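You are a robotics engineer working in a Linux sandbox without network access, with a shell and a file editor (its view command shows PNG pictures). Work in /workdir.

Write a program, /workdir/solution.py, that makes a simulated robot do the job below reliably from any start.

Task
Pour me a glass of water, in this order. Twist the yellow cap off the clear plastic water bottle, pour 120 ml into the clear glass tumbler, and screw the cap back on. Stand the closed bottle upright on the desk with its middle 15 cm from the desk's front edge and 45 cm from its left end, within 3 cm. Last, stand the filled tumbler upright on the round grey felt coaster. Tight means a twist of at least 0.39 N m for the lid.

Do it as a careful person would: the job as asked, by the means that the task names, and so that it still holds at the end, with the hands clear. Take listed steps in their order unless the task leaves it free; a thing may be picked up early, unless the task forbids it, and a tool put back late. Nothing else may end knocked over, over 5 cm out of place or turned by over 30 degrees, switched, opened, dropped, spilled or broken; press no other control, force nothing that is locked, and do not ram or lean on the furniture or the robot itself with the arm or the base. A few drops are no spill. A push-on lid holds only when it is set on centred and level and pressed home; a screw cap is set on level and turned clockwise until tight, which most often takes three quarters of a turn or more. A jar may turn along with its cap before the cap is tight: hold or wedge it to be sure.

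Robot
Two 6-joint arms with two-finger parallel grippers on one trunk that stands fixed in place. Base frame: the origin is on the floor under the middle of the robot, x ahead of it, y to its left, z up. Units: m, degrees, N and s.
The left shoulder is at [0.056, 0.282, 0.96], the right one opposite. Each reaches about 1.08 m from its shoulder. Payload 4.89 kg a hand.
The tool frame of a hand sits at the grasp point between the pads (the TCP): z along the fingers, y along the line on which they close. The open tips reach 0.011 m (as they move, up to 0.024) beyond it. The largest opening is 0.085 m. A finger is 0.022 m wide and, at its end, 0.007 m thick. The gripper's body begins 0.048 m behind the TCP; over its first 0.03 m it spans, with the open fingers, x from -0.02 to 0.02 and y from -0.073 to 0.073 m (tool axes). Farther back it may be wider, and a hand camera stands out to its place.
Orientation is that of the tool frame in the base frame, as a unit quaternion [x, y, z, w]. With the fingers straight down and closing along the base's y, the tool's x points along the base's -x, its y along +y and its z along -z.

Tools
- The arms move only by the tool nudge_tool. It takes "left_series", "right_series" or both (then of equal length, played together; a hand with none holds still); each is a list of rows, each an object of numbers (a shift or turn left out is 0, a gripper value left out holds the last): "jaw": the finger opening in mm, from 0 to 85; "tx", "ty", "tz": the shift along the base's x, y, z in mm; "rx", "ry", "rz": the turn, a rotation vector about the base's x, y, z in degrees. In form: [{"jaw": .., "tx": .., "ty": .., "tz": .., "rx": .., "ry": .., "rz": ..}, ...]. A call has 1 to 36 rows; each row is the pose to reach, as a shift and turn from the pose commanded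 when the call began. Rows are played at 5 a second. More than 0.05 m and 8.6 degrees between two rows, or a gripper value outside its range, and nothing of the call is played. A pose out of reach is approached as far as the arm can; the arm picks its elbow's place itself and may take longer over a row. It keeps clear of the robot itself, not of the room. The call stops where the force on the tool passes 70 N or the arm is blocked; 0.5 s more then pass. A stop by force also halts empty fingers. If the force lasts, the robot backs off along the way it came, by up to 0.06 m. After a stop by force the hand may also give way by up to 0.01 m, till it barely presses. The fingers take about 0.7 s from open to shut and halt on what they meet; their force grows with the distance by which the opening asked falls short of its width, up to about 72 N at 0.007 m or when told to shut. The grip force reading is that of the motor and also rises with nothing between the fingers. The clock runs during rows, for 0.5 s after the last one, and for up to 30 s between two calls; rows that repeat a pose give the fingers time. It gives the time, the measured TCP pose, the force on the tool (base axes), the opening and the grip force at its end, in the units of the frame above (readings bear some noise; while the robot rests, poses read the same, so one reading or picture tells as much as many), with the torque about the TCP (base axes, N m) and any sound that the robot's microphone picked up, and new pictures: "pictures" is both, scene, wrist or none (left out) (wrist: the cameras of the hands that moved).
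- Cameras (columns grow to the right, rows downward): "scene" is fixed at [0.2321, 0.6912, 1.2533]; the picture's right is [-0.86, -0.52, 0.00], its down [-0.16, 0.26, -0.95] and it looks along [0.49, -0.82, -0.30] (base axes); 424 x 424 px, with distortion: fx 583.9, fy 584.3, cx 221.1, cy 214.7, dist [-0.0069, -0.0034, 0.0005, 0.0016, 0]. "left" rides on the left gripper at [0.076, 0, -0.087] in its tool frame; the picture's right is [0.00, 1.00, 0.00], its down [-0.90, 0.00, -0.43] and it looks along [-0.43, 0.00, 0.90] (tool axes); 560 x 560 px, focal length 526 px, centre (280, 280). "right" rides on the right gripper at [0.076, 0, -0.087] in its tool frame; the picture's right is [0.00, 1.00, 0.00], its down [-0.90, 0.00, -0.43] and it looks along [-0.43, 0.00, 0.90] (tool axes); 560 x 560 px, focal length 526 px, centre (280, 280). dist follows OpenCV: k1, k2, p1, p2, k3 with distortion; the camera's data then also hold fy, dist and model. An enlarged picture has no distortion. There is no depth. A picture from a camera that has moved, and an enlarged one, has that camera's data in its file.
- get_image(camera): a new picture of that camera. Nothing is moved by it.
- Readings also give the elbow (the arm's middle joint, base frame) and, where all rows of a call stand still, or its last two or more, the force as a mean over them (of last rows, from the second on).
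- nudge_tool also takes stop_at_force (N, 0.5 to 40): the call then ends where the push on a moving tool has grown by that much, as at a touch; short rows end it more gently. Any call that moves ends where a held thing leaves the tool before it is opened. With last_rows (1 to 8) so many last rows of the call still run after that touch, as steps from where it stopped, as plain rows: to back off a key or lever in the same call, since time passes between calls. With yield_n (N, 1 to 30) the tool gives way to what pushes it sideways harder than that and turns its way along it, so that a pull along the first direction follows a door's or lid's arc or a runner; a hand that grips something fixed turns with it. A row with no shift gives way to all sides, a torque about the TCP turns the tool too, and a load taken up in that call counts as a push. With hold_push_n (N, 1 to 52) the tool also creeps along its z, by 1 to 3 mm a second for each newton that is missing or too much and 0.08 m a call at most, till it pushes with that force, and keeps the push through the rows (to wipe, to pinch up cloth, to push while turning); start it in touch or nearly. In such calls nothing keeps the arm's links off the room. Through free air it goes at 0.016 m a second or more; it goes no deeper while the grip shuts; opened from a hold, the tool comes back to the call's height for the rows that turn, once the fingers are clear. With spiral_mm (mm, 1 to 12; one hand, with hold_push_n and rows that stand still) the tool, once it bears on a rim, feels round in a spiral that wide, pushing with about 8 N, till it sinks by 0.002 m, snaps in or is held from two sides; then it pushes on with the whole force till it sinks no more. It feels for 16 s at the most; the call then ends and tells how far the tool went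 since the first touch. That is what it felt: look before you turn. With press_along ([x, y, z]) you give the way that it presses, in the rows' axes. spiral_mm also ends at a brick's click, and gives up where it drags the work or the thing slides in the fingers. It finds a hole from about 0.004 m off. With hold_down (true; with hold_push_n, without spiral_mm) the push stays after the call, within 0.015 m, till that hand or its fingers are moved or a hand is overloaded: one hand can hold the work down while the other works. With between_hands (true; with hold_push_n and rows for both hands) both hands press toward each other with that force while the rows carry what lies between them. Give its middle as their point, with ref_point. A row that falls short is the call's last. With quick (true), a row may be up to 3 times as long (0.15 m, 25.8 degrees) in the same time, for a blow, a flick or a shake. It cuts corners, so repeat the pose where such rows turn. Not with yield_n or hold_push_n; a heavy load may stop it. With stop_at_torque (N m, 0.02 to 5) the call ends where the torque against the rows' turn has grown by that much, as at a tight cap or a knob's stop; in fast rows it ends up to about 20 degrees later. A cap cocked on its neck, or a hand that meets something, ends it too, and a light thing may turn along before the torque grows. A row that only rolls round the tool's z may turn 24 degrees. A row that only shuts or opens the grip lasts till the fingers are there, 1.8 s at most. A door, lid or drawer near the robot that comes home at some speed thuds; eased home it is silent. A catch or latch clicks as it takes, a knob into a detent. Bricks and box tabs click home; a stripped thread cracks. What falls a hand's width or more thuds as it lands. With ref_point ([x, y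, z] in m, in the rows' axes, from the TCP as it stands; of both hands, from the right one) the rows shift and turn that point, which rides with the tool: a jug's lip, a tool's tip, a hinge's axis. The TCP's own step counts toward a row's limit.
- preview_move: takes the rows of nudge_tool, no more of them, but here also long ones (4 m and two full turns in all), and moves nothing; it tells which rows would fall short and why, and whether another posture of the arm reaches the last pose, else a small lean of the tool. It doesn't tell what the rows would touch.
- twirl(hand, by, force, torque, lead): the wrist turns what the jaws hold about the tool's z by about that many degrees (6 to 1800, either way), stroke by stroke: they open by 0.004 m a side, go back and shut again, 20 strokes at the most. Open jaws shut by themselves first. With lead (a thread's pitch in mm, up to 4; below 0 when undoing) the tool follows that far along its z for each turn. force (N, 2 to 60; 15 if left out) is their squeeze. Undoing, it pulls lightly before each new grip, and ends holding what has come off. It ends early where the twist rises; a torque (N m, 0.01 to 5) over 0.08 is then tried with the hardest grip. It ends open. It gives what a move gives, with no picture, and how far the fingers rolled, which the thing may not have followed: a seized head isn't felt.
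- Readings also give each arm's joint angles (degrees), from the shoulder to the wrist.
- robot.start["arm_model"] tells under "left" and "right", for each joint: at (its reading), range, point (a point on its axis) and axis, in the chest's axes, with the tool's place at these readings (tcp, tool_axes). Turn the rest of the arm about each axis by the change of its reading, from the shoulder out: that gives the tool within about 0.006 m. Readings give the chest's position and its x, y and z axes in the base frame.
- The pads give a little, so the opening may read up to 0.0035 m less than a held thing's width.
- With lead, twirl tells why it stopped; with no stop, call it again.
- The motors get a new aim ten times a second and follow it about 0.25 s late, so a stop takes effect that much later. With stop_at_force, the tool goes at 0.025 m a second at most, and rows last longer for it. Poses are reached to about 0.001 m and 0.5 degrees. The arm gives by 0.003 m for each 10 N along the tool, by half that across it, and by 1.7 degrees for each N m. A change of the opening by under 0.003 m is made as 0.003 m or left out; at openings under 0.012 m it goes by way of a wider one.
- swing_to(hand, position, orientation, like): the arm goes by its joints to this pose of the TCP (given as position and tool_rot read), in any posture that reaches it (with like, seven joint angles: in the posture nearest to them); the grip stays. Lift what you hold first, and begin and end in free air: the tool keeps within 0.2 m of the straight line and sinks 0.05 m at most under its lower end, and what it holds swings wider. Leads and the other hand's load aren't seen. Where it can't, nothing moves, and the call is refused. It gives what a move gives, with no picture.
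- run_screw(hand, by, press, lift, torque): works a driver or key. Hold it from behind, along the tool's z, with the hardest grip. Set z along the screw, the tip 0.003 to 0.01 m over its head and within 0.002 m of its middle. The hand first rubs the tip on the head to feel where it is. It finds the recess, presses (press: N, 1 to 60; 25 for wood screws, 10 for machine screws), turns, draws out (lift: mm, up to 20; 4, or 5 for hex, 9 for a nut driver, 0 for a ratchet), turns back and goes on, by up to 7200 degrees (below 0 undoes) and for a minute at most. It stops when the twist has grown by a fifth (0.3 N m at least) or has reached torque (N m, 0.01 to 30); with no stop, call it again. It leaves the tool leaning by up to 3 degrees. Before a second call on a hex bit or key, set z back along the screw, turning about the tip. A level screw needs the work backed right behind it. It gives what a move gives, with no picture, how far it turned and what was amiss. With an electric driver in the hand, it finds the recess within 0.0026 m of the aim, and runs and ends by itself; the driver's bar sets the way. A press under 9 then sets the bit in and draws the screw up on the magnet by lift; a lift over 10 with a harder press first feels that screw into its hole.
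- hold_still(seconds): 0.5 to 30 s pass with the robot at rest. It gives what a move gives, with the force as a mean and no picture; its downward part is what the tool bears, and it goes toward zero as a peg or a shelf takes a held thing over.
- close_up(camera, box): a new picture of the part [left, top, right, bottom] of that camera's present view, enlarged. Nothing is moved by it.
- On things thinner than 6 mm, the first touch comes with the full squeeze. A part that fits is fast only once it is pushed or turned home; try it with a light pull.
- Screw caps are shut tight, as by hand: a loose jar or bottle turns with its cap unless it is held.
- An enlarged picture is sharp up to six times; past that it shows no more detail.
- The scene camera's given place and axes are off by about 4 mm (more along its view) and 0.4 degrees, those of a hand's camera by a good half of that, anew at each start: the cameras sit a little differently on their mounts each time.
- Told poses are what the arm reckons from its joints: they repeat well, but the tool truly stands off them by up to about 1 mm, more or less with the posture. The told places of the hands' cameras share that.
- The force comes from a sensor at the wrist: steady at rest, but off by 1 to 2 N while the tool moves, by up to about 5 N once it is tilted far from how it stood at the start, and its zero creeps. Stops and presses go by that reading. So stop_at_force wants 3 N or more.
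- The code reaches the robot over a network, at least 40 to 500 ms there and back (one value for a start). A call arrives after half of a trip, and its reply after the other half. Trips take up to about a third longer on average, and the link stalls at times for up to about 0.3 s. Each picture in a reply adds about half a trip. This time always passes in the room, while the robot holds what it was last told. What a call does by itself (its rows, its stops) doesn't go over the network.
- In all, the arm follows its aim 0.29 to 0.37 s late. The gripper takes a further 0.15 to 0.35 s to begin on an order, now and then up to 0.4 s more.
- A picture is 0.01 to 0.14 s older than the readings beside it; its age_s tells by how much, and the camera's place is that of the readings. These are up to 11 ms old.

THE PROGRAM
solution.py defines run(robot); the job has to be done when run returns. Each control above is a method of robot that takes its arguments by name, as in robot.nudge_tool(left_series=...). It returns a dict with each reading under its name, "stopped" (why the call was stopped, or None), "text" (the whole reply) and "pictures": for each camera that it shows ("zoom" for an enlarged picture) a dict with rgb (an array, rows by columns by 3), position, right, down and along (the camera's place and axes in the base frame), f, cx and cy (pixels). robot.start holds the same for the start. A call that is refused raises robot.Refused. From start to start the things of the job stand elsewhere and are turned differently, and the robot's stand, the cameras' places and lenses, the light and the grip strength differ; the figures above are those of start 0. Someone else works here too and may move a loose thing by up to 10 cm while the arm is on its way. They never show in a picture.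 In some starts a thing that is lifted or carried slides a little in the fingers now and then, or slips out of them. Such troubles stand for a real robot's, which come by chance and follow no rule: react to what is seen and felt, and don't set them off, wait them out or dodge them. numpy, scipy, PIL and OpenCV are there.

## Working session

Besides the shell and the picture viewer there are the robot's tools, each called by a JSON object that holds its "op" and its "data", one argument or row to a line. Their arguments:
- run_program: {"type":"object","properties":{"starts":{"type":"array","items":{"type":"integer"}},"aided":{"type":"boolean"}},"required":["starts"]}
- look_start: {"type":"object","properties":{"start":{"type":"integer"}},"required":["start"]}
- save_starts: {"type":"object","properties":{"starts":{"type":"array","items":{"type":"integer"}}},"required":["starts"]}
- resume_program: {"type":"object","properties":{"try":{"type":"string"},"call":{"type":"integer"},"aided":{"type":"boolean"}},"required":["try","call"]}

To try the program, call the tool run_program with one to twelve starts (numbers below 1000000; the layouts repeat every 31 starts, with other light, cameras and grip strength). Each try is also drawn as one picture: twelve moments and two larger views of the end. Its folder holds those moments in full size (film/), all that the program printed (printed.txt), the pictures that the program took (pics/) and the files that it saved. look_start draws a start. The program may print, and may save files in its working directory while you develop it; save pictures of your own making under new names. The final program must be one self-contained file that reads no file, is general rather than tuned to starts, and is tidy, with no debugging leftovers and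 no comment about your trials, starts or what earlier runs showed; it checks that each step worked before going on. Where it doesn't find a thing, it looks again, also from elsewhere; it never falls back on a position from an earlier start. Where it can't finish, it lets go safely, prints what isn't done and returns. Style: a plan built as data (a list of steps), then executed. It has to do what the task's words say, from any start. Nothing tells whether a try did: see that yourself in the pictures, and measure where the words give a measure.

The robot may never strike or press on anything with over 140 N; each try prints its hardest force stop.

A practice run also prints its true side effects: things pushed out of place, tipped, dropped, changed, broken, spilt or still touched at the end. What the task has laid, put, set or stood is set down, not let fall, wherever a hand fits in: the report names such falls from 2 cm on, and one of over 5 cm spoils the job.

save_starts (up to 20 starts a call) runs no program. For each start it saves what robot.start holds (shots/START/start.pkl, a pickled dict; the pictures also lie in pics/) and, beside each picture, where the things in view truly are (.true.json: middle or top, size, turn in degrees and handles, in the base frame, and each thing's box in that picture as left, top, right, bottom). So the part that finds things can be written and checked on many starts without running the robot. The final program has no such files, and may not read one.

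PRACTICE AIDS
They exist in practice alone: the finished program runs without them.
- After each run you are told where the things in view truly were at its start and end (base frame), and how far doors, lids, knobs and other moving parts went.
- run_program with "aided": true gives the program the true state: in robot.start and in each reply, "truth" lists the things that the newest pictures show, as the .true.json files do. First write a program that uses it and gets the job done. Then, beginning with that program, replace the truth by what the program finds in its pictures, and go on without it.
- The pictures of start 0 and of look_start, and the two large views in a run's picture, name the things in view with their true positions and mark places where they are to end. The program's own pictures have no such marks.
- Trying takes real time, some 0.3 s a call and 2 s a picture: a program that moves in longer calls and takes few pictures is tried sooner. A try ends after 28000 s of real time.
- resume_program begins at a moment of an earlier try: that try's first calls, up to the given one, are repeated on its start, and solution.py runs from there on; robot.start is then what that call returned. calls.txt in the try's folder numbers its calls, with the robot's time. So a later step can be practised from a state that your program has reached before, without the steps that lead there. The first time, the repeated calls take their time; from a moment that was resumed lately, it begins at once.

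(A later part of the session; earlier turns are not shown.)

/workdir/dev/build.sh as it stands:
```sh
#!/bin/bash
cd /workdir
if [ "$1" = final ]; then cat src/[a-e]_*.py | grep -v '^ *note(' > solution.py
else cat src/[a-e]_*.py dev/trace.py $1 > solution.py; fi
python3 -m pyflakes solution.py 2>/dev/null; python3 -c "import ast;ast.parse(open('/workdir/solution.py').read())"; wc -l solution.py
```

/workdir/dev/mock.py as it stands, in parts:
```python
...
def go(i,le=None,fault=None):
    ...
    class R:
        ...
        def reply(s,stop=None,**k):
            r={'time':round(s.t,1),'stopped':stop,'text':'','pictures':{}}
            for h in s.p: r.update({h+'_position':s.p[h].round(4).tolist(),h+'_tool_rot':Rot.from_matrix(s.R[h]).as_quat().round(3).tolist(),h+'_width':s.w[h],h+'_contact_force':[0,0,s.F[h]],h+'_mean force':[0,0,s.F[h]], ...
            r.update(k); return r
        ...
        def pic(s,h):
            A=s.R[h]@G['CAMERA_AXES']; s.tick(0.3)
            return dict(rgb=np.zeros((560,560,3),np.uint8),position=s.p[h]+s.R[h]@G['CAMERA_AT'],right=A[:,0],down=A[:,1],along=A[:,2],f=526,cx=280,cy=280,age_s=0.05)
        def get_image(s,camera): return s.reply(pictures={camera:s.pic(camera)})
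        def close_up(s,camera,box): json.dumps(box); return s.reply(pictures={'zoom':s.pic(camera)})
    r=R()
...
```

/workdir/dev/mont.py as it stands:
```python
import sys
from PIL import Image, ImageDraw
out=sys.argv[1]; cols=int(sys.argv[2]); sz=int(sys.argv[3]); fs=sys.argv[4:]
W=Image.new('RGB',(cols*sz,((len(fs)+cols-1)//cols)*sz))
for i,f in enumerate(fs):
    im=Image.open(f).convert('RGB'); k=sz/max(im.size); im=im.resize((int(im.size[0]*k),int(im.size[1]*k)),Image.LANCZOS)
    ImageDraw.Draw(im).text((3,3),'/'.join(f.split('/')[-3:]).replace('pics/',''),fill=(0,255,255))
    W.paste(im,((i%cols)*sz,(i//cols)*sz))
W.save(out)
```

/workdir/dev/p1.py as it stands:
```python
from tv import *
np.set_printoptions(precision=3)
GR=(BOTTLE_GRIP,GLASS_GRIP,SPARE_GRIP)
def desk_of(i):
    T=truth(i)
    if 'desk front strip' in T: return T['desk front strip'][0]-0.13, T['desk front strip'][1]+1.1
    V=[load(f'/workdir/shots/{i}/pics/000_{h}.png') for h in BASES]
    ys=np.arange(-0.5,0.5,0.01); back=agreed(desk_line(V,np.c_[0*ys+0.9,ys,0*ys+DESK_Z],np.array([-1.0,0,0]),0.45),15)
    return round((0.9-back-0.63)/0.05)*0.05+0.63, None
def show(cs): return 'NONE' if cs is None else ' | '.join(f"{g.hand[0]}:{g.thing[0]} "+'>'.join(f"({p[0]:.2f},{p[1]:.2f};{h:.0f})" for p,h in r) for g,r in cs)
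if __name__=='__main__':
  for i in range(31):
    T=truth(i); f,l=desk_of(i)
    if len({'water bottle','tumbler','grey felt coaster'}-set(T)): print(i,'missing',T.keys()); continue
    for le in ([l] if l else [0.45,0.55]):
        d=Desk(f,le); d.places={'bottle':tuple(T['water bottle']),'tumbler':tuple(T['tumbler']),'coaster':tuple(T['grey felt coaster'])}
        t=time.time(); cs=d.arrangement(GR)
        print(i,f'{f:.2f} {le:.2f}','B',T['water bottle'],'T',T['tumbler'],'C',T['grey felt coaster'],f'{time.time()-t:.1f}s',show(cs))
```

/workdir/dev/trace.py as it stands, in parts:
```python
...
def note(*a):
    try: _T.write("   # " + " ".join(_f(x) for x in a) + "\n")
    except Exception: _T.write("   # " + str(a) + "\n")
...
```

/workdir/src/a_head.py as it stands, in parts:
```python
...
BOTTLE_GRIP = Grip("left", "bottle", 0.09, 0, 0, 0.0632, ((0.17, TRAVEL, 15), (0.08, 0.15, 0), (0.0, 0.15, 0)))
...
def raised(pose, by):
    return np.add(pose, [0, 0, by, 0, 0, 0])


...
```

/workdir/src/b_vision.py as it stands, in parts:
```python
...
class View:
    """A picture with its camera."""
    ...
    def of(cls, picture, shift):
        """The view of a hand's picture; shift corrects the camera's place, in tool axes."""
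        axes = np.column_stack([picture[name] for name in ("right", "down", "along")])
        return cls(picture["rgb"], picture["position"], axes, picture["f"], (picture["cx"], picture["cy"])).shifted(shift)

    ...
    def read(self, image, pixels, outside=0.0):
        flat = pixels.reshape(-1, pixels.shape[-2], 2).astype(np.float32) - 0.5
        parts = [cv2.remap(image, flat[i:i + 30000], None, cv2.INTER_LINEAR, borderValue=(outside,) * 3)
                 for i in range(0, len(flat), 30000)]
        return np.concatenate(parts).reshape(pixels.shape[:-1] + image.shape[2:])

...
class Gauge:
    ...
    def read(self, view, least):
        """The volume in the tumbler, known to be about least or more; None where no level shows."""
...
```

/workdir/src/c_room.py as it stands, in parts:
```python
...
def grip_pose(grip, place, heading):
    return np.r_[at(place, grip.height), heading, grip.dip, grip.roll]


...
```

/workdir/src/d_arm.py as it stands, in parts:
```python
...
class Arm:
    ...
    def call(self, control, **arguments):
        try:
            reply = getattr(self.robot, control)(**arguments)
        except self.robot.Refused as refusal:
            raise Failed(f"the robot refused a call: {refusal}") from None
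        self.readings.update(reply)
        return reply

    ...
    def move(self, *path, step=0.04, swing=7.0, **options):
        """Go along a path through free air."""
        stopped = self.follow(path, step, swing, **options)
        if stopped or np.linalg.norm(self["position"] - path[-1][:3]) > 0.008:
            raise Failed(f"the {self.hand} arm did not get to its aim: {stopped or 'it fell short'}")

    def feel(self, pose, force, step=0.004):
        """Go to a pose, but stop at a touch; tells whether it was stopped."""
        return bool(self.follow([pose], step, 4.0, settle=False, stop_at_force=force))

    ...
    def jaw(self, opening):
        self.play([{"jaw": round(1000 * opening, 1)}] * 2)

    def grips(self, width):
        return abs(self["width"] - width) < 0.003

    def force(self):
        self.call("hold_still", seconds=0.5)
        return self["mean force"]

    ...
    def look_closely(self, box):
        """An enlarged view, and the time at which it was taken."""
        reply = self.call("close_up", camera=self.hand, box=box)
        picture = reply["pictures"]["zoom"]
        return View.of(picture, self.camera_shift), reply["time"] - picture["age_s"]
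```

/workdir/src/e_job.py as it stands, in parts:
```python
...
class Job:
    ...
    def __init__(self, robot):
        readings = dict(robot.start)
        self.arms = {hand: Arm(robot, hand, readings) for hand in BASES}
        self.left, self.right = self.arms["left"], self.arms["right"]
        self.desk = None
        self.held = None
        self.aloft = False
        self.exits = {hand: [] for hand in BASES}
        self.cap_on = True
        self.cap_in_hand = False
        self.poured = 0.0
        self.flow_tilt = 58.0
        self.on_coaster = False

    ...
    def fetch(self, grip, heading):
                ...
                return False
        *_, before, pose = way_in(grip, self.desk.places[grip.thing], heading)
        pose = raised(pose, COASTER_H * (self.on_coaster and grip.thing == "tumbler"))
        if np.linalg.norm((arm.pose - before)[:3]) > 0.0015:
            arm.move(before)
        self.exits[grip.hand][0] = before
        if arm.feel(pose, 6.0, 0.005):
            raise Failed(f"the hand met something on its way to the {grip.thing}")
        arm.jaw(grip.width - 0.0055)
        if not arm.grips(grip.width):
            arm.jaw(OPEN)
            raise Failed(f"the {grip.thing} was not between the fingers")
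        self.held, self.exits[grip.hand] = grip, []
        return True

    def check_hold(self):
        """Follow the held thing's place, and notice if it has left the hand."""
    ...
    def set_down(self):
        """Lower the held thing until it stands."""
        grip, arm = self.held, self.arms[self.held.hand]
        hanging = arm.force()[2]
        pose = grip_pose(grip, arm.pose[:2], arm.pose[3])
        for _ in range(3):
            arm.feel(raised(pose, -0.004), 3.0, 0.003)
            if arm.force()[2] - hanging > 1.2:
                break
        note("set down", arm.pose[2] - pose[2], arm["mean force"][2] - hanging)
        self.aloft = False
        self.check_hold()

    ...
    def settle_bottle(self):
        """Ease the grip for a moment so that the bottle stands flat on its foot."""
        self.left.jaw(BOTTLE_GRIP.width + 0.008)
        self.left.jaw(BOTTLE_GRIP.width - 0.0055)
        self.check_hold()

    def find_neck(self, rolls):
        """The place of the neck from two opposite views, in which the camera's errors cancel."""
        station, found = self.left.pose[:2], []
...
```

```bash
cd /workdir; python3 dev/mont.py pics/m1.png 4 400 runs/010_start0/pics/073_right.png runs/010_start1/pics/099_right.png runs/010_start24/pics/115_right.png runs/010_start13/pics/087_right.png runs/010_start0/pics/074_zoom.png runs/010_start1/pics/100_zoom.png runs/010_start24/pics/116_zoom.png runs/010_start13/pics/088_zoom.png; cat runs/010_start0/pics/074_zoom.json | head -c 900; head -c 1500 runs/010_start0/calls.txt
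```

```text
{"position": [0.671, -0.2387, 0.9325], "right": [0.2684, 0.3117, 0.9115], "down": [0.6063, -0.79, 0.0916], "along": [0.7487, 0.528, -0.4009], "f": 893.0, "cx": 256.2, "cy": 475.2, "age_s": 0.048}1 1.1 s nudge_tool
2 5.1 s swing_to
3 6.2 s nudge_tool
4 7.3 s swing_to
5 9.4 s nudge_tool
6 9.5 s get_image
7 11.9 s nudge_tool
8 11.9 s get_image
9 13.5 s nudge_tool
10 16.0 s nudge_tool
11 16.1 s get_image
12 18.4 s nudge_tool
13 18.5 s get_image
14 20.7 s nudge_tool
15 24.8 s nudge_tool
16 24.9 s get_image
17 26.9 s nudge_tool
18 26.9 s get_image
19 28.3 s nudge_tool
20 28.4 s get_image
21 31.6 s nudge_tool
22 33.9 s nudge_tool
23 36.9 s nudge_tool
24 38.0 s hold_still
25 40.4 s nudge_tool
26 41.5 s hold_still
27 42.6 s nudge_tool
28 43.6 s hold_still
29 44.7 s nudge_tool
30 45.8 s hold_still
31 47.5 s nudge_tool
32 49.8 s nudge_tool
33 50.9 s nudge_tool
34 55.4 s nudge_tool
35 56.7 s nudge_tool
36 57.8 s nudge_tool
37 57.9 s get_image
38 59.8 s nudge_tool
39 61.5 s nudge_tool
40 63.0 s nudge_tool
41 63.1 s get_image
42 64.5 s nudge_tool
43 66.0 s nudge_tool
44 67.1 s nudge_tool
45 69.0 s nudge_tool
46 71.1 s nudge_tool
47 73.6 s nudge_tool
48 75.5 s nudge_tool
49 78.0 s nudge_tool
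50 80.4 s nudge_tool
51 82.1 s nudge_tool
52 83.4 s nudge_tool
53 83.5 s get_image
54 87.9 s nudge_tool
55 92.2 s nudge_tool
56 96.5 s nudge_tool
57 98.3 s nudge_tool
58 98.4 s get_image
59 98.7 s close_up
```

View /workdir/pics/m1.png

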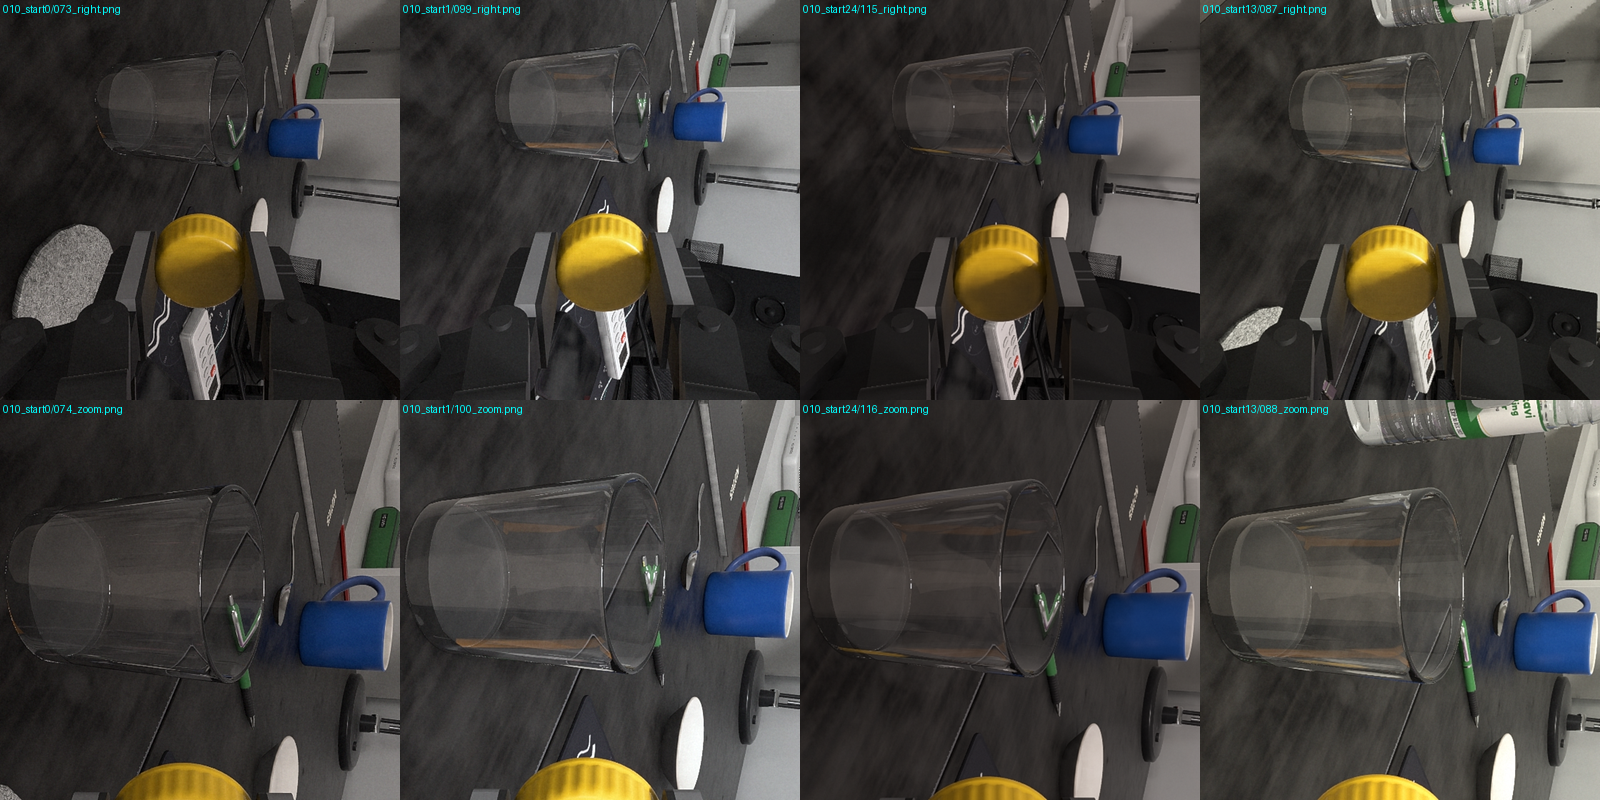

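```bash
cd /workdir; python3 - <<'E'
import re
p='src/d_arm.py'; s=open(p).read()
s=s.replace('''        reply = self.call("close_up", camera=self.hand, box=box)
        picture = reply["pictures"]["zoom"]
        return View.of(picture, self.camera_shift), reply["time"] - picture["age_s"]
''','''        picture = self.call("close_up", camera=self.hand, box=box)["pictures"]["zoom"]
        return View.of(picture, self.camera_shift), self.readings["time"] - picture["age_s"]
''')
s=s.replace('''return abs(self["width"] - width) < 0.003''','''return -0.004 < self["width"] - width < 0.003''')
open(p,'w').write(s)
p='src/e_job.py'; s=open(p).read()
a=s.index('        hanging = arm.force()[2]'); b=s.index('        self.aloft = False\n        self.check_hold()\n\n    def let_go')
s=s[:a]+'''        pose = grip_pose(grip, arm.pose[:2], arm.pose[3])
        touched = pose[2]
        for _ in range(4):
            if not arm.feel(raised(pose, -0.008), 3.0, 0.003) or arm.pose[2] < touched + 0.001 and arm.pose[2] > touched - 0.001 or arm.pose[2] < pose[2] + 0.001:
                break
            touched = arm.pose[2]
        note("set down", arm.pose[2] - pose[2])
'''+s[b:]
s=s.replace('''            if not arm.feel(raised(pose, -0.008), 3.0, 0.003) or arm.pose[2] < touched + 0.001 and arm.pose[2] > touched - 0.001 or arm.pose[2] < pose[2] + 0.001:
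                break
''','''            stopped = arm.feel(raised(pose, -0.008), 3.0, 0.003)
            if not stopped or arm.pose[2] < pose[2] + 0.001 or abs(arm.pose[2] - touched) < 0.001:
                break
''')
s=s.replace('''        self.left.jaw(BOTTLE_GRIP.width + 0.008)
        self.left.jaw(BOTTLE_GRIP.width - 0.0055)
''','''        self.left.jaw(BOTTLE_GRIP.width + 0.008)
        pose = grip_pose(BOTTLE_GRIP, self.left.pose[:2], self.left.pose[3])
        if abs(self.left.pose[2] - pose[2]) > 0.0015:
            self.left.move(pose, step=0.005)
        self.left.jaw(BOTTLE_GRIP.width - 0.007)
''')
s=s.replace("arm.jaw(grip.width - 0.0055)","arm.jaw(grip.width - 0.007)")
open(p,'w').write(s)
p='dev/mock.py'; s=open(p).read()
s=s.replace("def get_image(s,camera): return s.reply(pictures={camera:s.pic(camera)})","def get_image(s,camera): return dict(text='',stopped=None,pictures={camera:s.pic(camera)})")
s=s.replace("return s.reply(pictures={'zoom':s.pic(camera)})","return dict(text='',stopped=None,pictures={'zoom':s.pic(camera)})")
open(p,'w').write(s)
E
dev/build.sh; cd dev; python3 mock.py 0 1
```

```text
1244 solution.py
The tumbler holds 118 ml.
Done.
0 t 255 vol 118 turn 330.9801864040922 [0. 0.] [ 0.001 -0.001] {'left': None, 'right': None}
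The tumbler holds 118 ml.
Done.
1 t 264 vol 118 turn 330.93569098253334 [0. 0.] [-0.     0.002] {'left': None, 'right': None}
```

{"op": "run_program", "data": {
  "starts": [0,1,2,3],
  "aided": true
}}

```text
start 0: the program ran to its end; ended at 239 s after 181 calls; force stops 0; side effects: none; picture: runs/011_start0/film.png
truly, at the start (base frame, m): water bottle middle [0.716, 0.21, 0.856], turned -105.0 degrees; tumbler middle [0.838, -0.045, 0.796], turned 95.0 degrees; desk front strip top [0.81, -0.55, 0.75], turned -90.0 degrees; grey felt coaster middle [0.885, -0.181, 0.752], turned 83.0 degrees; lid middle [0.716, 0.21, 0.96], turned -105.0 degrees
truly, at the end (base frame, m): water bottle middle [0.823, 0.101, 0.856], turned -109.0 degrees; tumbler middle [0.88, -0.183, 0.801], turned 85.0 degrees; desk front strip top [0.81, -0.55, 0.75], turned -90.0 degrees; grey felt coaster middle [0.885, -0.181, 0.752], turned 83.0 degrees; lid middle [0.823, 0.101, 0.96], turned -32.0 degrees
truly, parts that move: remote battery cover slides from 0 (shut) to 50 (open) mm: 0 at the start, 0 to 0 on the way, 0 at the end; control key slides from 0 (shut) to 4 (open) mm: -0 at the start, -0 to -0 on the way, -0 at the end; remote timer button slides from 0 (shut) to 2 (open) mm: -0 at the start, -0 to -0 on the way, -0 at the end; menu key slides from 0 (shut) to 4 (open) mm: -0 at the start, -0 to -0 on the way, -0 at the end; alt key slides from 0 (shut) to 4 (open) mm: -0 at the start, -0 to -0 on the way, -0 at the end; remote sleep button slides from 0 (shut) to 2 (open) mm: -0 at the start, -0 to -0 on the way, -0 at the end; shift key slides from 0 (shut) to 4 (open) mm: -0 at the start, -0 to -0 on the way, -0 at the end;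 remote fan button slides from 0 (shut) to 2 (open) mm: -0 at the start, -0 to -0 on the way, -0 at the end
The tumbler holds 122 ml.
Done.

start 1: the program ran to its end; ended at 316 s after 218 calls; force stops 0; side effects: none; picture: runs/011_start1/film.png
truly, at the start (base frame, m): water bottle middle [0.867, 0.39, 0.856], turned -143.0 degrees; tumbler middle [0.826, -0.051, 0.796], turned 0.0 degrees; desk front strip top [0.81, -0.6, 0.75], turned -90.0 degrees; grey felt coaster middle [0.792, -0.345, 0.752], turned -142.0 degrees; lid middle [0.867, 0.39, 0.96], turned -143.0 degrees
truly, at the end (base frame, m): water bottle middle [0.823, 0.051, 0.856], turned -161.0 degrees; tumbler middle [0.79, -0.344, 0.801], turned -19.0 degrees; grey felt coaster middle [0.792, -0.345, 0.752], turned -142.0 degrees
truly, parts that move: remote battery cover slides from 0 (shut) to 50 (open) mm: 0 at the start, 0 to 0 on the way, 0 at the end; remote timer button slides from 0 (shut) to 2 (open) mm: -0 at the start, -0 to -0 on the way, -0 at the end; remote swing button slides from 0 (shut) to 2 (open) mm: -0 at the start, -0 to -0 on the way, -0 at the end; control key slides from 0 (shut) to 4 (open) mm: -0 at the start, -0 to -0 on the way, -0 at the end; menu key slides from 0 (shut) to 4 (open) mm: -0 at the start, -0 to -0 on the way, -0 at the end; shift key slides from 0 (shut) to 4 (open) mm: -0 at the start, -0 to -0 on the way, -0 at the end; alt key slides from 0 (shut) to 4 (open) mm: -0 at the start, -0 to -0 on the way, -0 at the end; x key slides from 0 (shut) to 4 (open) mm: -0 at the start, -0 to -0 on the way, -0 at the end
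The tumbler holds 113 ml.
Done.

start 2: the program ran to its end; ended at 259 s after 172 calls; force stops 0; side effects: none; picture: runs/011_start2/film.png
truly, at the start (base frame, m): water bottle middle [0.89, 0.121, 0.856], turned -27.0 degrees; tumbler middle [0.872, -0.116, 0.796], turned 109.0 degrees; grey felt coaster middle [0.68, -0.202, 0.752], turned -91.0 degrees; lid middle [0.89, 0.121, 0.96], turned -27.0 degrees
truly, at the end (base frame, m): water bottle middle [0.775, 0.002, 0.856], turned -37.0 degrees; tumbler middle [0.677, -0.202, 0.801], turned 108.0 degrees; grey felt coaster middle [0.68, -0.202, 0.752], turned -91.0 degrees
truly, parts that move: remote timer button slides from 0 (shut) to 2 (open) mm: -0 at the start, -0 to -0 on the way, -0 at the end; remote sleep button slides from 0 (shut) to 2 (open) mm: -0 at the start, -0 to -0 on the way, -0 at the end; remote battery cover slides from 0 (shut) to 50 (open) mm: 0 at the start, 0 to 0 on the way, 0 at the end; remote swing button slides from 0 (shut) to 2 (open) mm: -0 at the start, -0 to -0 on the way, -0 at the end; remote fan button slides from 0 (shut) to 2 (open) mm: -0 at the start, -0 to -0 on the way, -0 at the end; remote minus button slides from 0 (shut) to 2 (open) mm: -0 at the start, -0 to -0 on the way, -0 at the end; remote plus button slides from 0 (shut) to 2 (open) mm: -0 at the start, -0 to -0 on the way, -0 at the end; remote mode button slides from 0 (shut) to 2 (open) mm: -0 at the start, -0 to -0 on the way, -0 at the end
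The tumbler holds 118 ml.
Done.

start 3: the program ran to its end; ended at 281 s after 198 calls; force stops 0; side effects: none; picture: runs/011_start3/film.png
truly, at the start (base frame, m): water bottle middle [0.842, 0.023, 0.856], turned 67.0 degrees; tumbler middle [0.917, -0.133, 0.796], turned -106.0 degrees; grey felt coaster middle [0.84, -0.288, 0.752], turned 93.0 degrees; lid middle [0.842, 0.023, 0.96], turned 67.0 degrees
truly, at the end (base frame, m): water bottle middle [0.826, 0.001, 0.856], turned 71.0 degrees; tumbler middle [0.84, -0.288, 0.801], turned -130.0 degrees; desk front strip top [0.81, -0.65, 0.75], turned -90.0 degrees; grey felt coaster middle [0.84, -0.288, 0.752], turned 93.0 degrees
truly, parts that move: remote timer button slides from 0 (shut) to 2 (open) mm: -0 at the start, -0 to -0 on the way, -0 at the end; remote battery cover slides from 0 (shut) to 50 (open) mm: 0 at the start, 0 to 0 on the way, 0 at the end; remote sleep button slides from 0 (shut) to 2 (open) mm: -0 at the start, -0 to -0 on the way, -0 at the end; remote swing button slides from 0 (shut) to 2 (open) mm: -0 at the start, -0 to -0 on the way, -0 at the end; remote fan button slides from 0 (shut) to 2 (open) mm: -0 at the start, -0 to -0 on the way, -0 at the end; remote minus button slides from 0 (shut) to 2 (open) mm: -0 at the start, -0 to -0 on the way, -0 at the end; remote plus button slides from 0 (shut) to 2 (open) mm: -0 at the start, -0 to -0 on the way, -0 at the end; remote mode button slides from 0 (shut) to 2 (open) mm: -0 at the start, -0 to -0 on the way, -0 at the end
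The tumbler stands elsewhere; planning anew.
The tumbler holds 128 ml.
Done.
```

View /workdir/runs/011_start0/film.png

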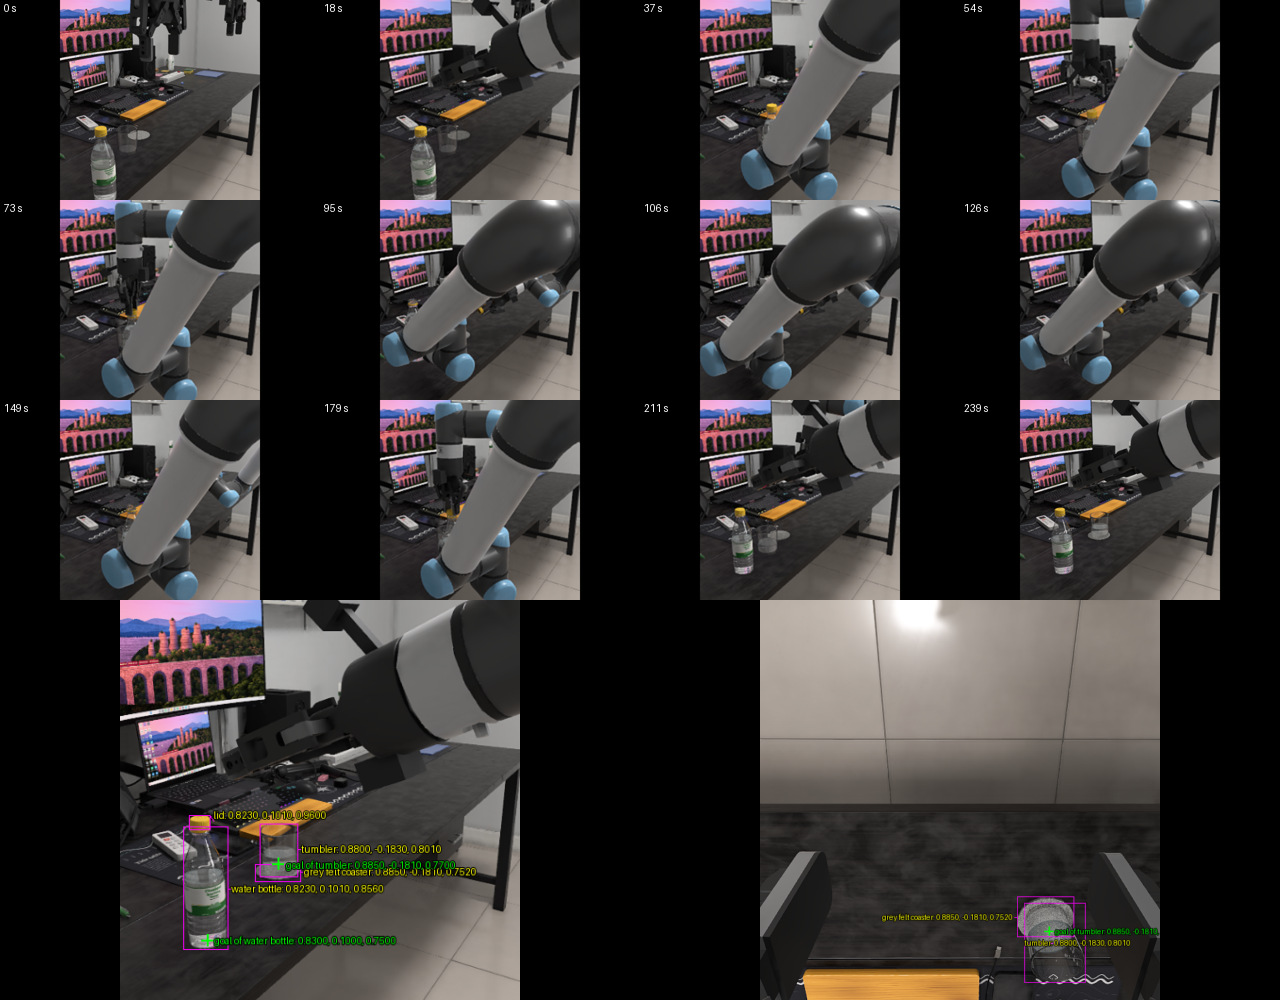

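```bash
cd /workdir; sed -n '/# foot/,$p' runs/011_start0/trace.txt | cut -c1-200 | grep -v "^      T lid" | grep -v "close {" | sed 's/stopped in row/sr/' | head -190
```

```text
   # foot (0.8359 -0.0449 0.7516)
54 t=94.7 [190] nudge  l n=12  p=[0.8792, 0.0751, 0.8594] j6=-0.2 w=0.0632 F=[1.8, -2.8, -9.2] M=[-0.16, -0.63, 0.18]
55 t=95.8 [194] nudge  l n=2  p=[0.8823, 0.0766, 0.8653] j6=0.2 w=0.0632 F=[2.6, -2.7, -9.8] M=[-0.21, -0.7, 0.12]
56 t=99.1 [203] nudge  l n=13  p=[0.8797, 0.0701, 0.8586] j6=-47.9 w=0.0632 F=[2.5, -2.9, -9.2] M=[-0.18, -0.59, 0.18]
      T water bottle [0.875, 0.06, 0.869] tilt 48 yaw -103.0 z [0.773, 0.966]
58 t=100.7 [215] nudge  l n=4  p=[0.881, 0.0725, 0.85] j6=-58.0 w=0.0632 F=[2.2, -2.8, -9.4] M=[-0.24, -0.66, 0.18]
      T water bottle [0.875, 0.06, 0.859] tilt 58 yaw -103.0 z [0.773, 0.944]
   # level 2.0300 0.0137 0.0082
   # pour 58.0000 0.0000 0.0000 1.0000
60 t=101.8 [230] nudge  l n=1  p=[0.8806, 0.0747, 0.8472] j6=-60.3 w=0.0632 F=[2.2, -2.3, -9.0] M=[-0.19, -0.58, 0.11]
      T water bottle [0.875, 0.062, 0.855] tilt 60 yaw -102.0 z [0.773, 0.938]
   # level 99.8898 0.0123 0.0100
   # pour 60.5000 0.0000 0.0000 1.1040
62 t=102.8 [239] nudge  l n=1  p=[0.8823, 0.0764, 0.8447] j6=-63.0 w=0.0632 F=[2.5, -2.8, -9.1] M=[-0.21, -0.62, 0.17]
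      T water bottle [0.876, 0.064, 0.852] tilt 63 yaw -101.0 z [0.773, 0.931]
   # level 163.8585 0.0115 0.0103
   # pour 63.0000 0.0000 0.0000 1.0470
64 t=103.9 [249] nudge  l n=1  p=[0.8823, 0.0778, 0.8416] j6=-65.4 w=0.0632 F=[2.2, -2.9, -8.7] M=[-0.17, -0.55, 0.18]
      T water bottle [0.876, 0.065, 0.848] tilt 65 yaw -100.0 z [0.773, 0.924]
   # level 10.8737 0.0106 0.0102
   # pour 65.5000 0.0000 0.0000 1.0520
66 t=104.9 [261] nudge  l n=1  p=[0.883, 0.0791, 0.838] j6=-68.4 w=0.0632 F=[2.1, -3.0, -9.0] M=[-0.19, -0.59, 0.22]
      T water bottle [0.877, 0.066, 0.844] tilt 68 yaw -99.0 z [0.773, 0.915]
   # level 97.6677 0.0103 0.0100
   # pour 68.0000 0.0000 0.0000 1.0525
68 t=106.0 [272] nudge  l n=1  p=[0.8844, 0.0815, 0.8377] j6=-70.1 w=0.0632 F=[2.1, -2.5, -9.6] M=[-0.23, -0.66, 0.15]
      T water bottle [0.878, 0.068, 0.843] tilt 70 yaw -99.0 z [0.775, 0.912]
   # level 39.2715 0.0112 0.0094
   # pour 70.5000 0.0000 0.0000 1.0570
70 t=107.0 [283] nudge  l n=1  p=[0.8834, 0.0819, 0.8419] j6=-73.0 w=0.0632 F=[2.9, -2.7, -9.6] M=[-0.24, -0.68, 0.1]
      T water bottle [0.877, 0.068, 0.847] tilt 73 yaw -95.0 z [0.783, 0.911]
   # level 11.5571 0.0128 0.0098
   # pour 73.0000 0.0000 0.0000 1.0570
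72 t=108.0 [299] nudge  l n=1  p=[0.8841, 0.0835, 0.848] j6=-75.6 w=0.0632 F=[2.3, -2.7, -10.2] M=[-0.26, -0.74, 0.14]
      T water bottle [0.877, 0.07, 0.852] tilt 76 yaw -93.0 z [0.792, 0.912]
   # level 19.1055 0.8153 0.0156
   # pour 75.5000 19.2811 9.7085 0.9940
74 t=109.1 [315] nudge  l n=1  p=[0.8846, 0.0826, 0.8469] j6=-75.1 w=0.0632 F=[2.7, -2.2, -10.0] M=[-0.26, -0.73, 0.06]
      T water bottle [0.878, 0.069, 0.851] tilt 75 yaw -95.0 z [0.791, 0.911]
   # level 26.0156 0.8342 0.0270
   # pour 74.8766 25.8298 12.2708 1.0440
76 t=110.2 [330] nudge  l n=1  p=[0.8841, 0.0824, 0.843] j6=-73.4 w=0.0632 F=[2.2, -2.2, -9.6] M=[-0.24, -0.68, 0.11]
      T water bottle [0.878, 0.069, 0.848] tilt 73 yaw -96.0 z [0.785, 0.911]
   # level 27.4031 0.7295 0.0894
   # pour 73.5532 27.4044 3.7249 1.0905
78 t=111.3 [343] nudge  l n=1  p=[0.8843, 0.0821, 0.8464] j6=-74.3 w=0.0632 F=[2.4, -2.6, -9.2] M=[-0.22, -0.64, 0.13]
      T water bottle [0.878, 0.068, 0.851] tilt 74 yaw -94.0 z [0.789, 0.912]
   # level 26.7091 0.8771 0.0310
   # pour 74.5006 27.4044 0.7118 1.1020
80 t=112.4 [356] nudge  l n=1  p=[0.8844, 0.0835, 0.8486] j6=-75.7 w=0.0632 F=[2.2, -2.4, -9.6] M=[-0.25, -0.68, 0.12]
      T water bottle [0.878, 0.07, 0.852] tilt 76 yaw -94.0 z [0.793, 0.912]
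   # level 26.0156 0.7906 0.0362
   # pour 75.9332 27.4044 0.0000 1.1135
82 t=113.4 [372] nudge  l n=1  p=[0.8843, 0.0834, 0.8517] j6=-77.8 w=0.0632 F=[2.8, -2.2, -9.2] M=[-0.22, -0.61, 0.06]
      T water bottle [0.878, 0.069, 0.855] tilt 78 yaw -91.0 z [0.799, 0.911]
   # level 33.6698 0.7153 0.1073
   # pour 77.3807 34.2463 3.1945 1.0470
84 t=114.5 [389] nudge  l n=1  p=[0.8847, 0.0838, 0.8542] j6=-78.4 w=0.0632 F=[2.1, -2.3, -9.0] M=[-0.23, -0.64, 0.11]
      T water bottle [0.878, 0.07, 0.857] tilt 78 yaw -91.0 z [0.803, 0.912]
   # level 44.9028 0.6177 0.1041
   # pour 78.4292 44.9254 8.3907 1.0475
86 t=115.5 [404] nudge  l n=1  p=[0.8845, 0.0835, 0.8533] j6=-78.4 w=0.0632 F=[2.3, -2.6, -9.1] M=[-0.24, -0.66, 0.14]
      T water bottle [0.878, 0.07, 0.856] tilt 78 yaw -91.0 z [0.802, 0.911]
   # level 54.8290 0.7181 0.1754
   # pour 78.1173 54.8749 9.7369 1.0590
88 t=116.6 [419] nudge  l n=1  p=[0.8847, 0.0839, 0.8524] j6=-77.1 w=0.0632 F=[1.8, -2.7, -8.6] M=[-0.23, -0.59, 0.19]
      T water bottle [0.878, 0.07, 0.856] tilt 77 yaw -90.0 z [0.799, 0.913]
   # level 56.2544 0.5586 0.1299
   # pour 77.4457 56.5862 5.5117 1.0470
90 t=117.6 [430] nudge  l n=1  p=[0.8848, 0.084, 0.8525] j6=-78.1 w=0.0632 F=[2.4, -2.3, -8.9] M=[-0.23, -0.63, 0.07]
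      T water bottle [0.878, 0.07, 0.856] tilt 78 yaw -92.0 z [0.801, 0.911]
   # level 56.2544 0.8718 0.0287
   # pour 77.8876 56.5862 0.8228 1.0520
92 t=118.7 [444] nudge  l n=1  p=[0.8849, 0.0836, 0.856] j6=-78.9 w=0.0632 F=[2.5, -2.5, -9.6] M=[-0.25, -0.72, 0.12]
      T water bottle [0.878, 0.07, 0.859] tilt 79 yaw -88.0 z [0.805, 0.913]
   # level 56.2544 0.3560 0.2042
   # pour 79.2552 56.5862 -0.0000 1.0470
94 t=120.6 [471] nudge  l n=1  p=[0.8842, 0.0837, 0.8587] j6=-80.8 w=0.0632 F=[2.8, -2.3, -8.9] M=[-0.23, -0.66, 0.06]
      T water bottle [0.878, 0.07, 0.861] tilt 81 yaw -86.0 z [0.811, 0.912]
   # level 85.1564 0.1658 0.0718
   # pour 80.6163 84.7192 10.0682 1.4875
96 t=122.5 [491] nudge  l n=1  p=[0.8852, 0.0844, 0.8552] j6=-79.1 w=0.0632 F=[2.3, -2.4, -8.8] M=[-0.23, -0.65, 0.13]
      T water bottle [0.879, 0.07, 0.858] tilt 79 yaw -89.0 z [0.804, 0.912]
   # level 93.9737 0.1733 0.0458
   # pour 78.9045 93.7563 9.8074 1.8950
98 t=123.5 [502] nudge  l n=1  p=[0.8838, 0.0833, 0.8498] j6=-76.2 w=0.0632 F=[2.2, -2.1, -8.9] M=[-0.24, -0.67, 0.09]
      T water bottle [0.877, 0.07, 0.854] tilt 76 yaw -93.0 z [0.795, 0.912]
   # level 93.9737 0.2027 0.0154
   # pour 76.5045 94.0193 3.3976 1.4545
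100 t=124.6 [513] nudge  l n=1  p=[0.8848, 0.0833, 0.8514] j6=-77.0 w=0.0632 F=[1.7, -2.3, -9.1] M=[-0.26, -0.68, 0.12]
      T water bottle [0.878, 0.07, 0.855] tilt 77 yaw -93.0 z [0.798, 0.912]
   # level 86.6212 0.1107 0.0163
   # pour 77.1739 94.0193 0.1227 1.0570
102 t=125.6 [526] nudge  l n=1  p=[0.8849, 0.0836, 0.8548] j6=-78.7 w=0.0632 F=[2.7, -2.4, -9.3] M=[-0.26, -0.72, 0.08]
      T water bottle [0.878, 0.07, 0.858] tilt 79 yaw -90.0 z [0.804, 0.912]
   # level 86.6212 0.1153 0.0124
   # pour 78.5480 94.0193 0.0000 1.0520
104 t=126.7 [538] nudge  l n=1  p=[0.8843, 0.0844, 0.8569] j6=-79.6 w=0.0632 F=[1.9, -3.1, -9.5] M=[-0.26, -0.75, 0.2]
      T water bottle [0.878, 0.07, 0.86] tilt 80 yaw -87.0 z [0.807, 0.913]
   # level 86.6212 0.1161 0.0148
   # pour 79.9156 94.0193 0.0000 1.0590
106 t=127.7 [553] nudge  l n=1  p=[0.8848, 0.0835, 0.8604] j6=-81.4 w=0.0632 F=[2.6, -2.3, -8.9] M=[-0.24, -0.7, 0.06]
      T water bottle [0.878, 0.069, 0.863] tilt 81 yaw -86.0 z [0.813, 0.912]
   # level 97.6677 0.1707 0.0122
   # pour 81.2923 97.3660 1.5571 1.0525
108 t=128.8 [566] nudge  l n=1  p=[0.8853, 0.0851, 0.8621] j6=-82.4 w=0.0632 F=[2.8, -2.2, -9.1] M=[-0.23, -0.72, 0.05]
      T water bottle [0.879, 0.071, 0.864] tilt 82 yaw -81.0 z [0.817, 0.912]
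   # level 108.0741 0.1511 0.0516
   # pour 82.2154 108.0824 6.7722 1.0470
110 t=129.8 [580] nudge  l n=1  p=[0.8845, 0.0843, 0.8592] j6=-80.9 w=0.0632 F=[2.5, -2.1, -8.3] M=[-0.21, -0.61, 0.06]
      T water bottle [0.878, 0.07, 0.862] tilt 81 yaw -84.0 z [0.811, 0.913]
   # level 117.8208 0.1666 0.0592
   # pour 81.0081 118.1789 9.8753 1.0535
112 t=131.5 [597] nudge  l n=4  p=[0.8807, 0.0733, 0.8493] j6=-59.4 w=0.0632 F=[3.2, -2.1, -9.1] M=[-0.27, -0.7, 0.01]
113 t=132.6 [600] hold_ {'seconds': 0.5} L[2.7, -2.28, -8.87] R[0.49, 0.87, -0.93]
      T water bottle [0.875, 0.061, 0.858] tilt 59 yaw -102.0 z [0.774, 0.941]
   # level 110.3162 0.1150 0.0415
115 t=134.8 [614] nudge  l n=7  p=[0.8845, 0.0838, 0.8549] j6=-79.0 w=0.0632 F=[2.4, -2.7, -9.0] M=[-0.27, -0.71, 0.14]
      T water bottle [0.878, 0.07, 0.858] tilt 79 yaw -89.0 z [0.804, 0.912]
   # level 110.3162 0.1097 0.0273
   # pour 79.0081 111.3358 0.0000 1.0000
117 t=135.8 [626] nudge  l n=1  p=[0.8852, 0.0842, 0.8565] j6=-79.6 w=0.0632 F=[2.1, -2.2, -9.6] M=[-0.29, -0.79, 0.09]
      T water bottle [0.879, 0.07, 0.86] tilt 80 yaw -88.0 z [0.807, 0.913]
   # level 108.8210 0.1188 0.0381
   # pour 79.5481 111.3358 0.0000 0.9910
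119 t=136.9 [636] nudge  l n=1  p=[0.8844, 0.0833, 0.8579] j6=-79.8 w=0.0632 F=[1.8, -2.3, -8.8] M=[-0.26, -0.71, 0.11]
      T water bottle [0.878, 0.069, 0.861] tilt 80 yaw -86.0 z [0.809, 0.913]
   # level 109.5683 0.1107 0.0362
   # pour 80.0833 111.3358 0.0000 1.0525
121 t=137.9 [647] nudge  l n=1  p=[0.885, 0.085, 0.8584] j6=-80.4 w=0.0632 F=[2.4, -2.4, -8.5] M=[-0.24, -0.65, 0.08]
      T water bottle [0.878, 0.071, 0.861] tilt 80 yaw -85.0 z [0.81, 0.912]
   # level 109.5683 0.1168 0.0474
   # pour 80.6516 111.3358 0.0000 1.0520
123 t=139.0 [656] nudge  l n=1  p=[0.8852, 0.0833, 0.8603] j6=-81.4 w=0.0632 F=[2.3, -2.5, -8.6] M=[-0.23, -0.65, 0.11]
      T water bottle [0.878, 0.069, 0.863] tilt 81 yaw -84.0 z [0.813, 0.912]
   # level 119.3274 0.1463 0.0422
   # pour 81.2197 119.7513 4.0736 1.0520
125 t=140.6 [674] nudge  l n=4  p=[0.8802, 0.0739, 0.8493] j6=-59.1 w=0.0632 F=[2.3, -2.8, -8.5] M=[-0.23, -0.63, 0.14]
126 t=141.7 [678] hold_ {'seconds': 0.5} L[2.39, -2.53, -8.67] R[0.5, 0.87, -0.84]
      T water bottle [0.874, 0.062, 0.857] tilt 59 yaw -102.0 z [0.773, 0.941]
   # level 121.5910 0.1803 0.0575
128 t=145.8 [689] nudge  l n=16  p=[0.8823, 0.0758, 0.8646] j6=-0.2 w=0.0632 F=[1.9, -2.9, -7.8] M=[-0.16, -0.57, 0.21]
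PRINT The tumbler holds 122 ml.
129 t=148.6 [696] nudge  l n=11  p=[0.7288, 0.0609, 0.8606] j6=0.0 w=0.0632 F=[2.5, -2.5, -8.3] M=[-0.23, -0.61, 0.07]
130 t=151.0 [703] nudge {'stop_at_force': 3.0} l n=10  p=[0.729, 0.061, 0.8407] j6=-0.3 w=0.0632 F=[3.0, -3.1, -7.7] M=[-0.3, -0.61, 0.06] STOP sr 9 (left hand): the force on the tool chan
   # set down 0.0007
   # plan ()
131 t=152.5 [706] nudge  l n=2 71.2 p=[0.7289, 0.061, 0.8407] j6=-0.3 w=0.0712 F=[2.6, -2.8, -4.5] M=[-0.27, -0.62, 0.07]
132 t=154.8 [711] nudge  l n=2 56.2 p=[0.729, 0.0613, 0.8408] j6=-0.2 w=0.0632 F=[2.8, -1.8, -4.1] M=[-0.28, -0.56, 0.0]
133 t=159.9 [728] nudge  r n=22  p=[0.7462, 0.0253, 1.0601] j6=87.0 w=0.0308 F=[0.2, -0.1, 0.3] M=[0.0, 0.03, -0.01]
134 t=161.2 [732] nudge  r n=3  p=[0.7464, 0.0252, 1.0602] j6=87.0 w=0.0308 F=[0.1, 0.0, 0.2] M=[-0.01, 0.02, -0.01]
135 t=162.3 [734] nudge  r n=2  p=[0.7473, 0.0259, 1.0351] j6=87.6 w=0.0308 F=[0.2, 0.1, 0.2] M=[-0.01, 0.03, 0.0]
136 t=None [736] get_i {'camera': 'right'}
      T water bottle [0.728, 0.062, 0.857] tilt 0 yaw -115.0 z [0.75, 0.963]
137 t=164.3 [741] nudge  r n=6  p=[0.7473, 0.0261, 1.0349] j6=-12.8 w=0.0308 F=[0.1, 0.4, -0.2] M=[-0.05, 0.02, -0.01]
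138 t=166.0 [746] nudge  r n=5  p=[0.7475, 0.0257, 1.0349] j6=-92.6 w=0.0308 F=[0.1, 0.0, 0.4] M=[-0.01, 0.0, 0.01]
139 t=167.5 [750] nudge  r n=4  p=[0.7108, 0.0972, 1.0346] j6=-87.6 w=0.0308 F=[0.3, 0.1, 0.3] M=[-0.01, 0.04, 0.0]
140 t=None [752] get_i {'camera': 'right'}
   # neck ((0.7275 0.0631) (0.7288 0.0593))
141 t=169.6 [757] nudge  r n=6  p=[0.7109, 0.097, 1.035] j6=-164.9 w=0.0308 F=[0.3, 0.2, -0.4] M=[-0.05, 0.05, -0.02]
142 t=170.9 [761] nudge  r n=3  p=[0.7284, 0.0613, 0.9946] j6=-168.2 w=0.0308 F=[0.1, 0.4, -0.1] M=[-0.07, 0.01, 0.03]
143 t=None [763] get_i {'camera': 'right'}
144 t=173.7 [770] nudge {'stop_at_force': 5.0} r n=9  p=[0.7284, 0.0617, 0.9811] j6=-168.2 w=0.0308 F=[0.1, 0.2, 1.4] M=[-0.05, -0.01, -0.01] STOP sr 9 (right hand): the force on the tool 
   # touch 0.2311
   # seat 0.2311 (0.0002 0.0005)
145 t=174.8 [772] hold_ {'seconds': 0.5} L[2.27, -2.17, -4.23] R[0.08, 0.35, 0.56]
146 t=178.7 [784] nudge {'stop_at_torque': 0.2, 'hold_push_n': 5} r n=16  p=[0.728, 0.0608, 0.9801] j6=-55.8 w=0.0308 F=[-0.7, 0.0, 4.1] M=[-0.09, 0.05, 0.02]
147 t=182.6 [796] nudge {'stop_at_torque': 0.2, 'hold_push_n': 5} r n=16  p=[0.7281, 0.0622, 0.9788] j6=56.0 w=0.0308 F=[-2.3, -0.9, 3.6] M=[-0.11, 0.03, 0.04]
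148 t=184.4 [801] nudge {'stop_at_torque': 0.2, 'hold_push_n': 5} r n=16  p=[0.7278, 0.0612, 0.9786] j6=85.3 w=0.0308 F=[-0.3, 0.8, 1.5] M=[-0.12, 0.08, -0.4] STOP sr 6 (right hand): the t
   # turned 253.0000 -0.3900 0.2286
149 t=185.4 [803] nudge  r n=1  p=[0.728, 0.0614, 0.9786] j6=86.6 w=0.0308 F=[0.2, 0.7, -0.1] M=[-0.12, 0.0, 0.12]
   # more 0.1300
150 t=186.2 [805] nudge  r n=1  p=[0.7279, 0.0616, 0.9785] j6=91.2 w=0.0308 F=[0.1, 0.9, -0.3] M=[0.09, 0.08, 0.48]
   # more 0.4900
151 t=187.1 [807] nudge  r n=1  p=[0.728, 0.0616, 0.9785] j6=94.2 w=0.0308 F=[0.5, 0.3, 0.0] M=[0.04, 0.07, 0.6]
   # more 0.6100
152 t=189.0 [811] nudge  r n=2 85.0 p=[0.7281, 0.0615, 0.9786] j6=94.6 w=0.0848 F=[0.3, -0.2, 0.2] M=[0.04, 0.03, 0.0]
153 t=190.3 [814] nudge  r n=3  p=[0.7278, 0.0616, 1.0354] j6=94.1 w=0.0848 F=[0.5, 0.8, -0.2] M=[-0.1, 0.07, -0.02]
154 t=None [815] get_i {'camera': 'right'}
      T water bottle [0.728, 0.061, 0.857] tilt 0 yaw -115.0 z [0.75, 0.963]
155 t=195.4 [827] nudge  r n=20  p=[0.5002, -0.3297, 1.1496] j6=-6.0 w=0.0848 F=[0.5, 1.1, -0.5] M=[-0.16, 0.03, -0.01]
   # plan ((l:bottle (((0.7290 0.0613) -28.1990) ((0.8240 0.1000) -22.7263))))
156 t=197.9 [834] nudge  l n=9  p=[0.824, 0.1002, 0.8597] j6=0.0 w=0.0632 F=[1.8, -2.7, -8.6] M=[-0.24, -0.66, 0.16]
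157 t=200.3 [838] nudge {'stop_at_force': 3.0} l n=10  p=[0.824, 0.1001, 0.8408] j6=0.0 w=0.0632 F=[2.1, -2.4, -7.7] M=[-0.18, -0.62, 0.13] STOP sr 9 (left hand): the force on the tool cha
   # set down 0.0008
   # plan ()
158 t=202.0 [841] nudge  l n=2 85.0 p=[0.824, 0.1001, 0.8408] j6=0.0 w=0.0852 F=[2.0, -2.6, -4.6] M=[-0.22, -0.65, 0.16]
159 t=203.9 [845] nudge  l n=6  p=[0.7504, 0.1305, 0.9002] j6=0.0 w=0.0852 F=[2.5, -3.0, -4.2] M=[-0.18, -0.6, 0.17]
160 t=None [846] get_i {'camera': 'left'}
      T water bottle [0.823, 0.101, 0.856] tilt 0 yaw -109.0 z [0.75, 0.963]
```

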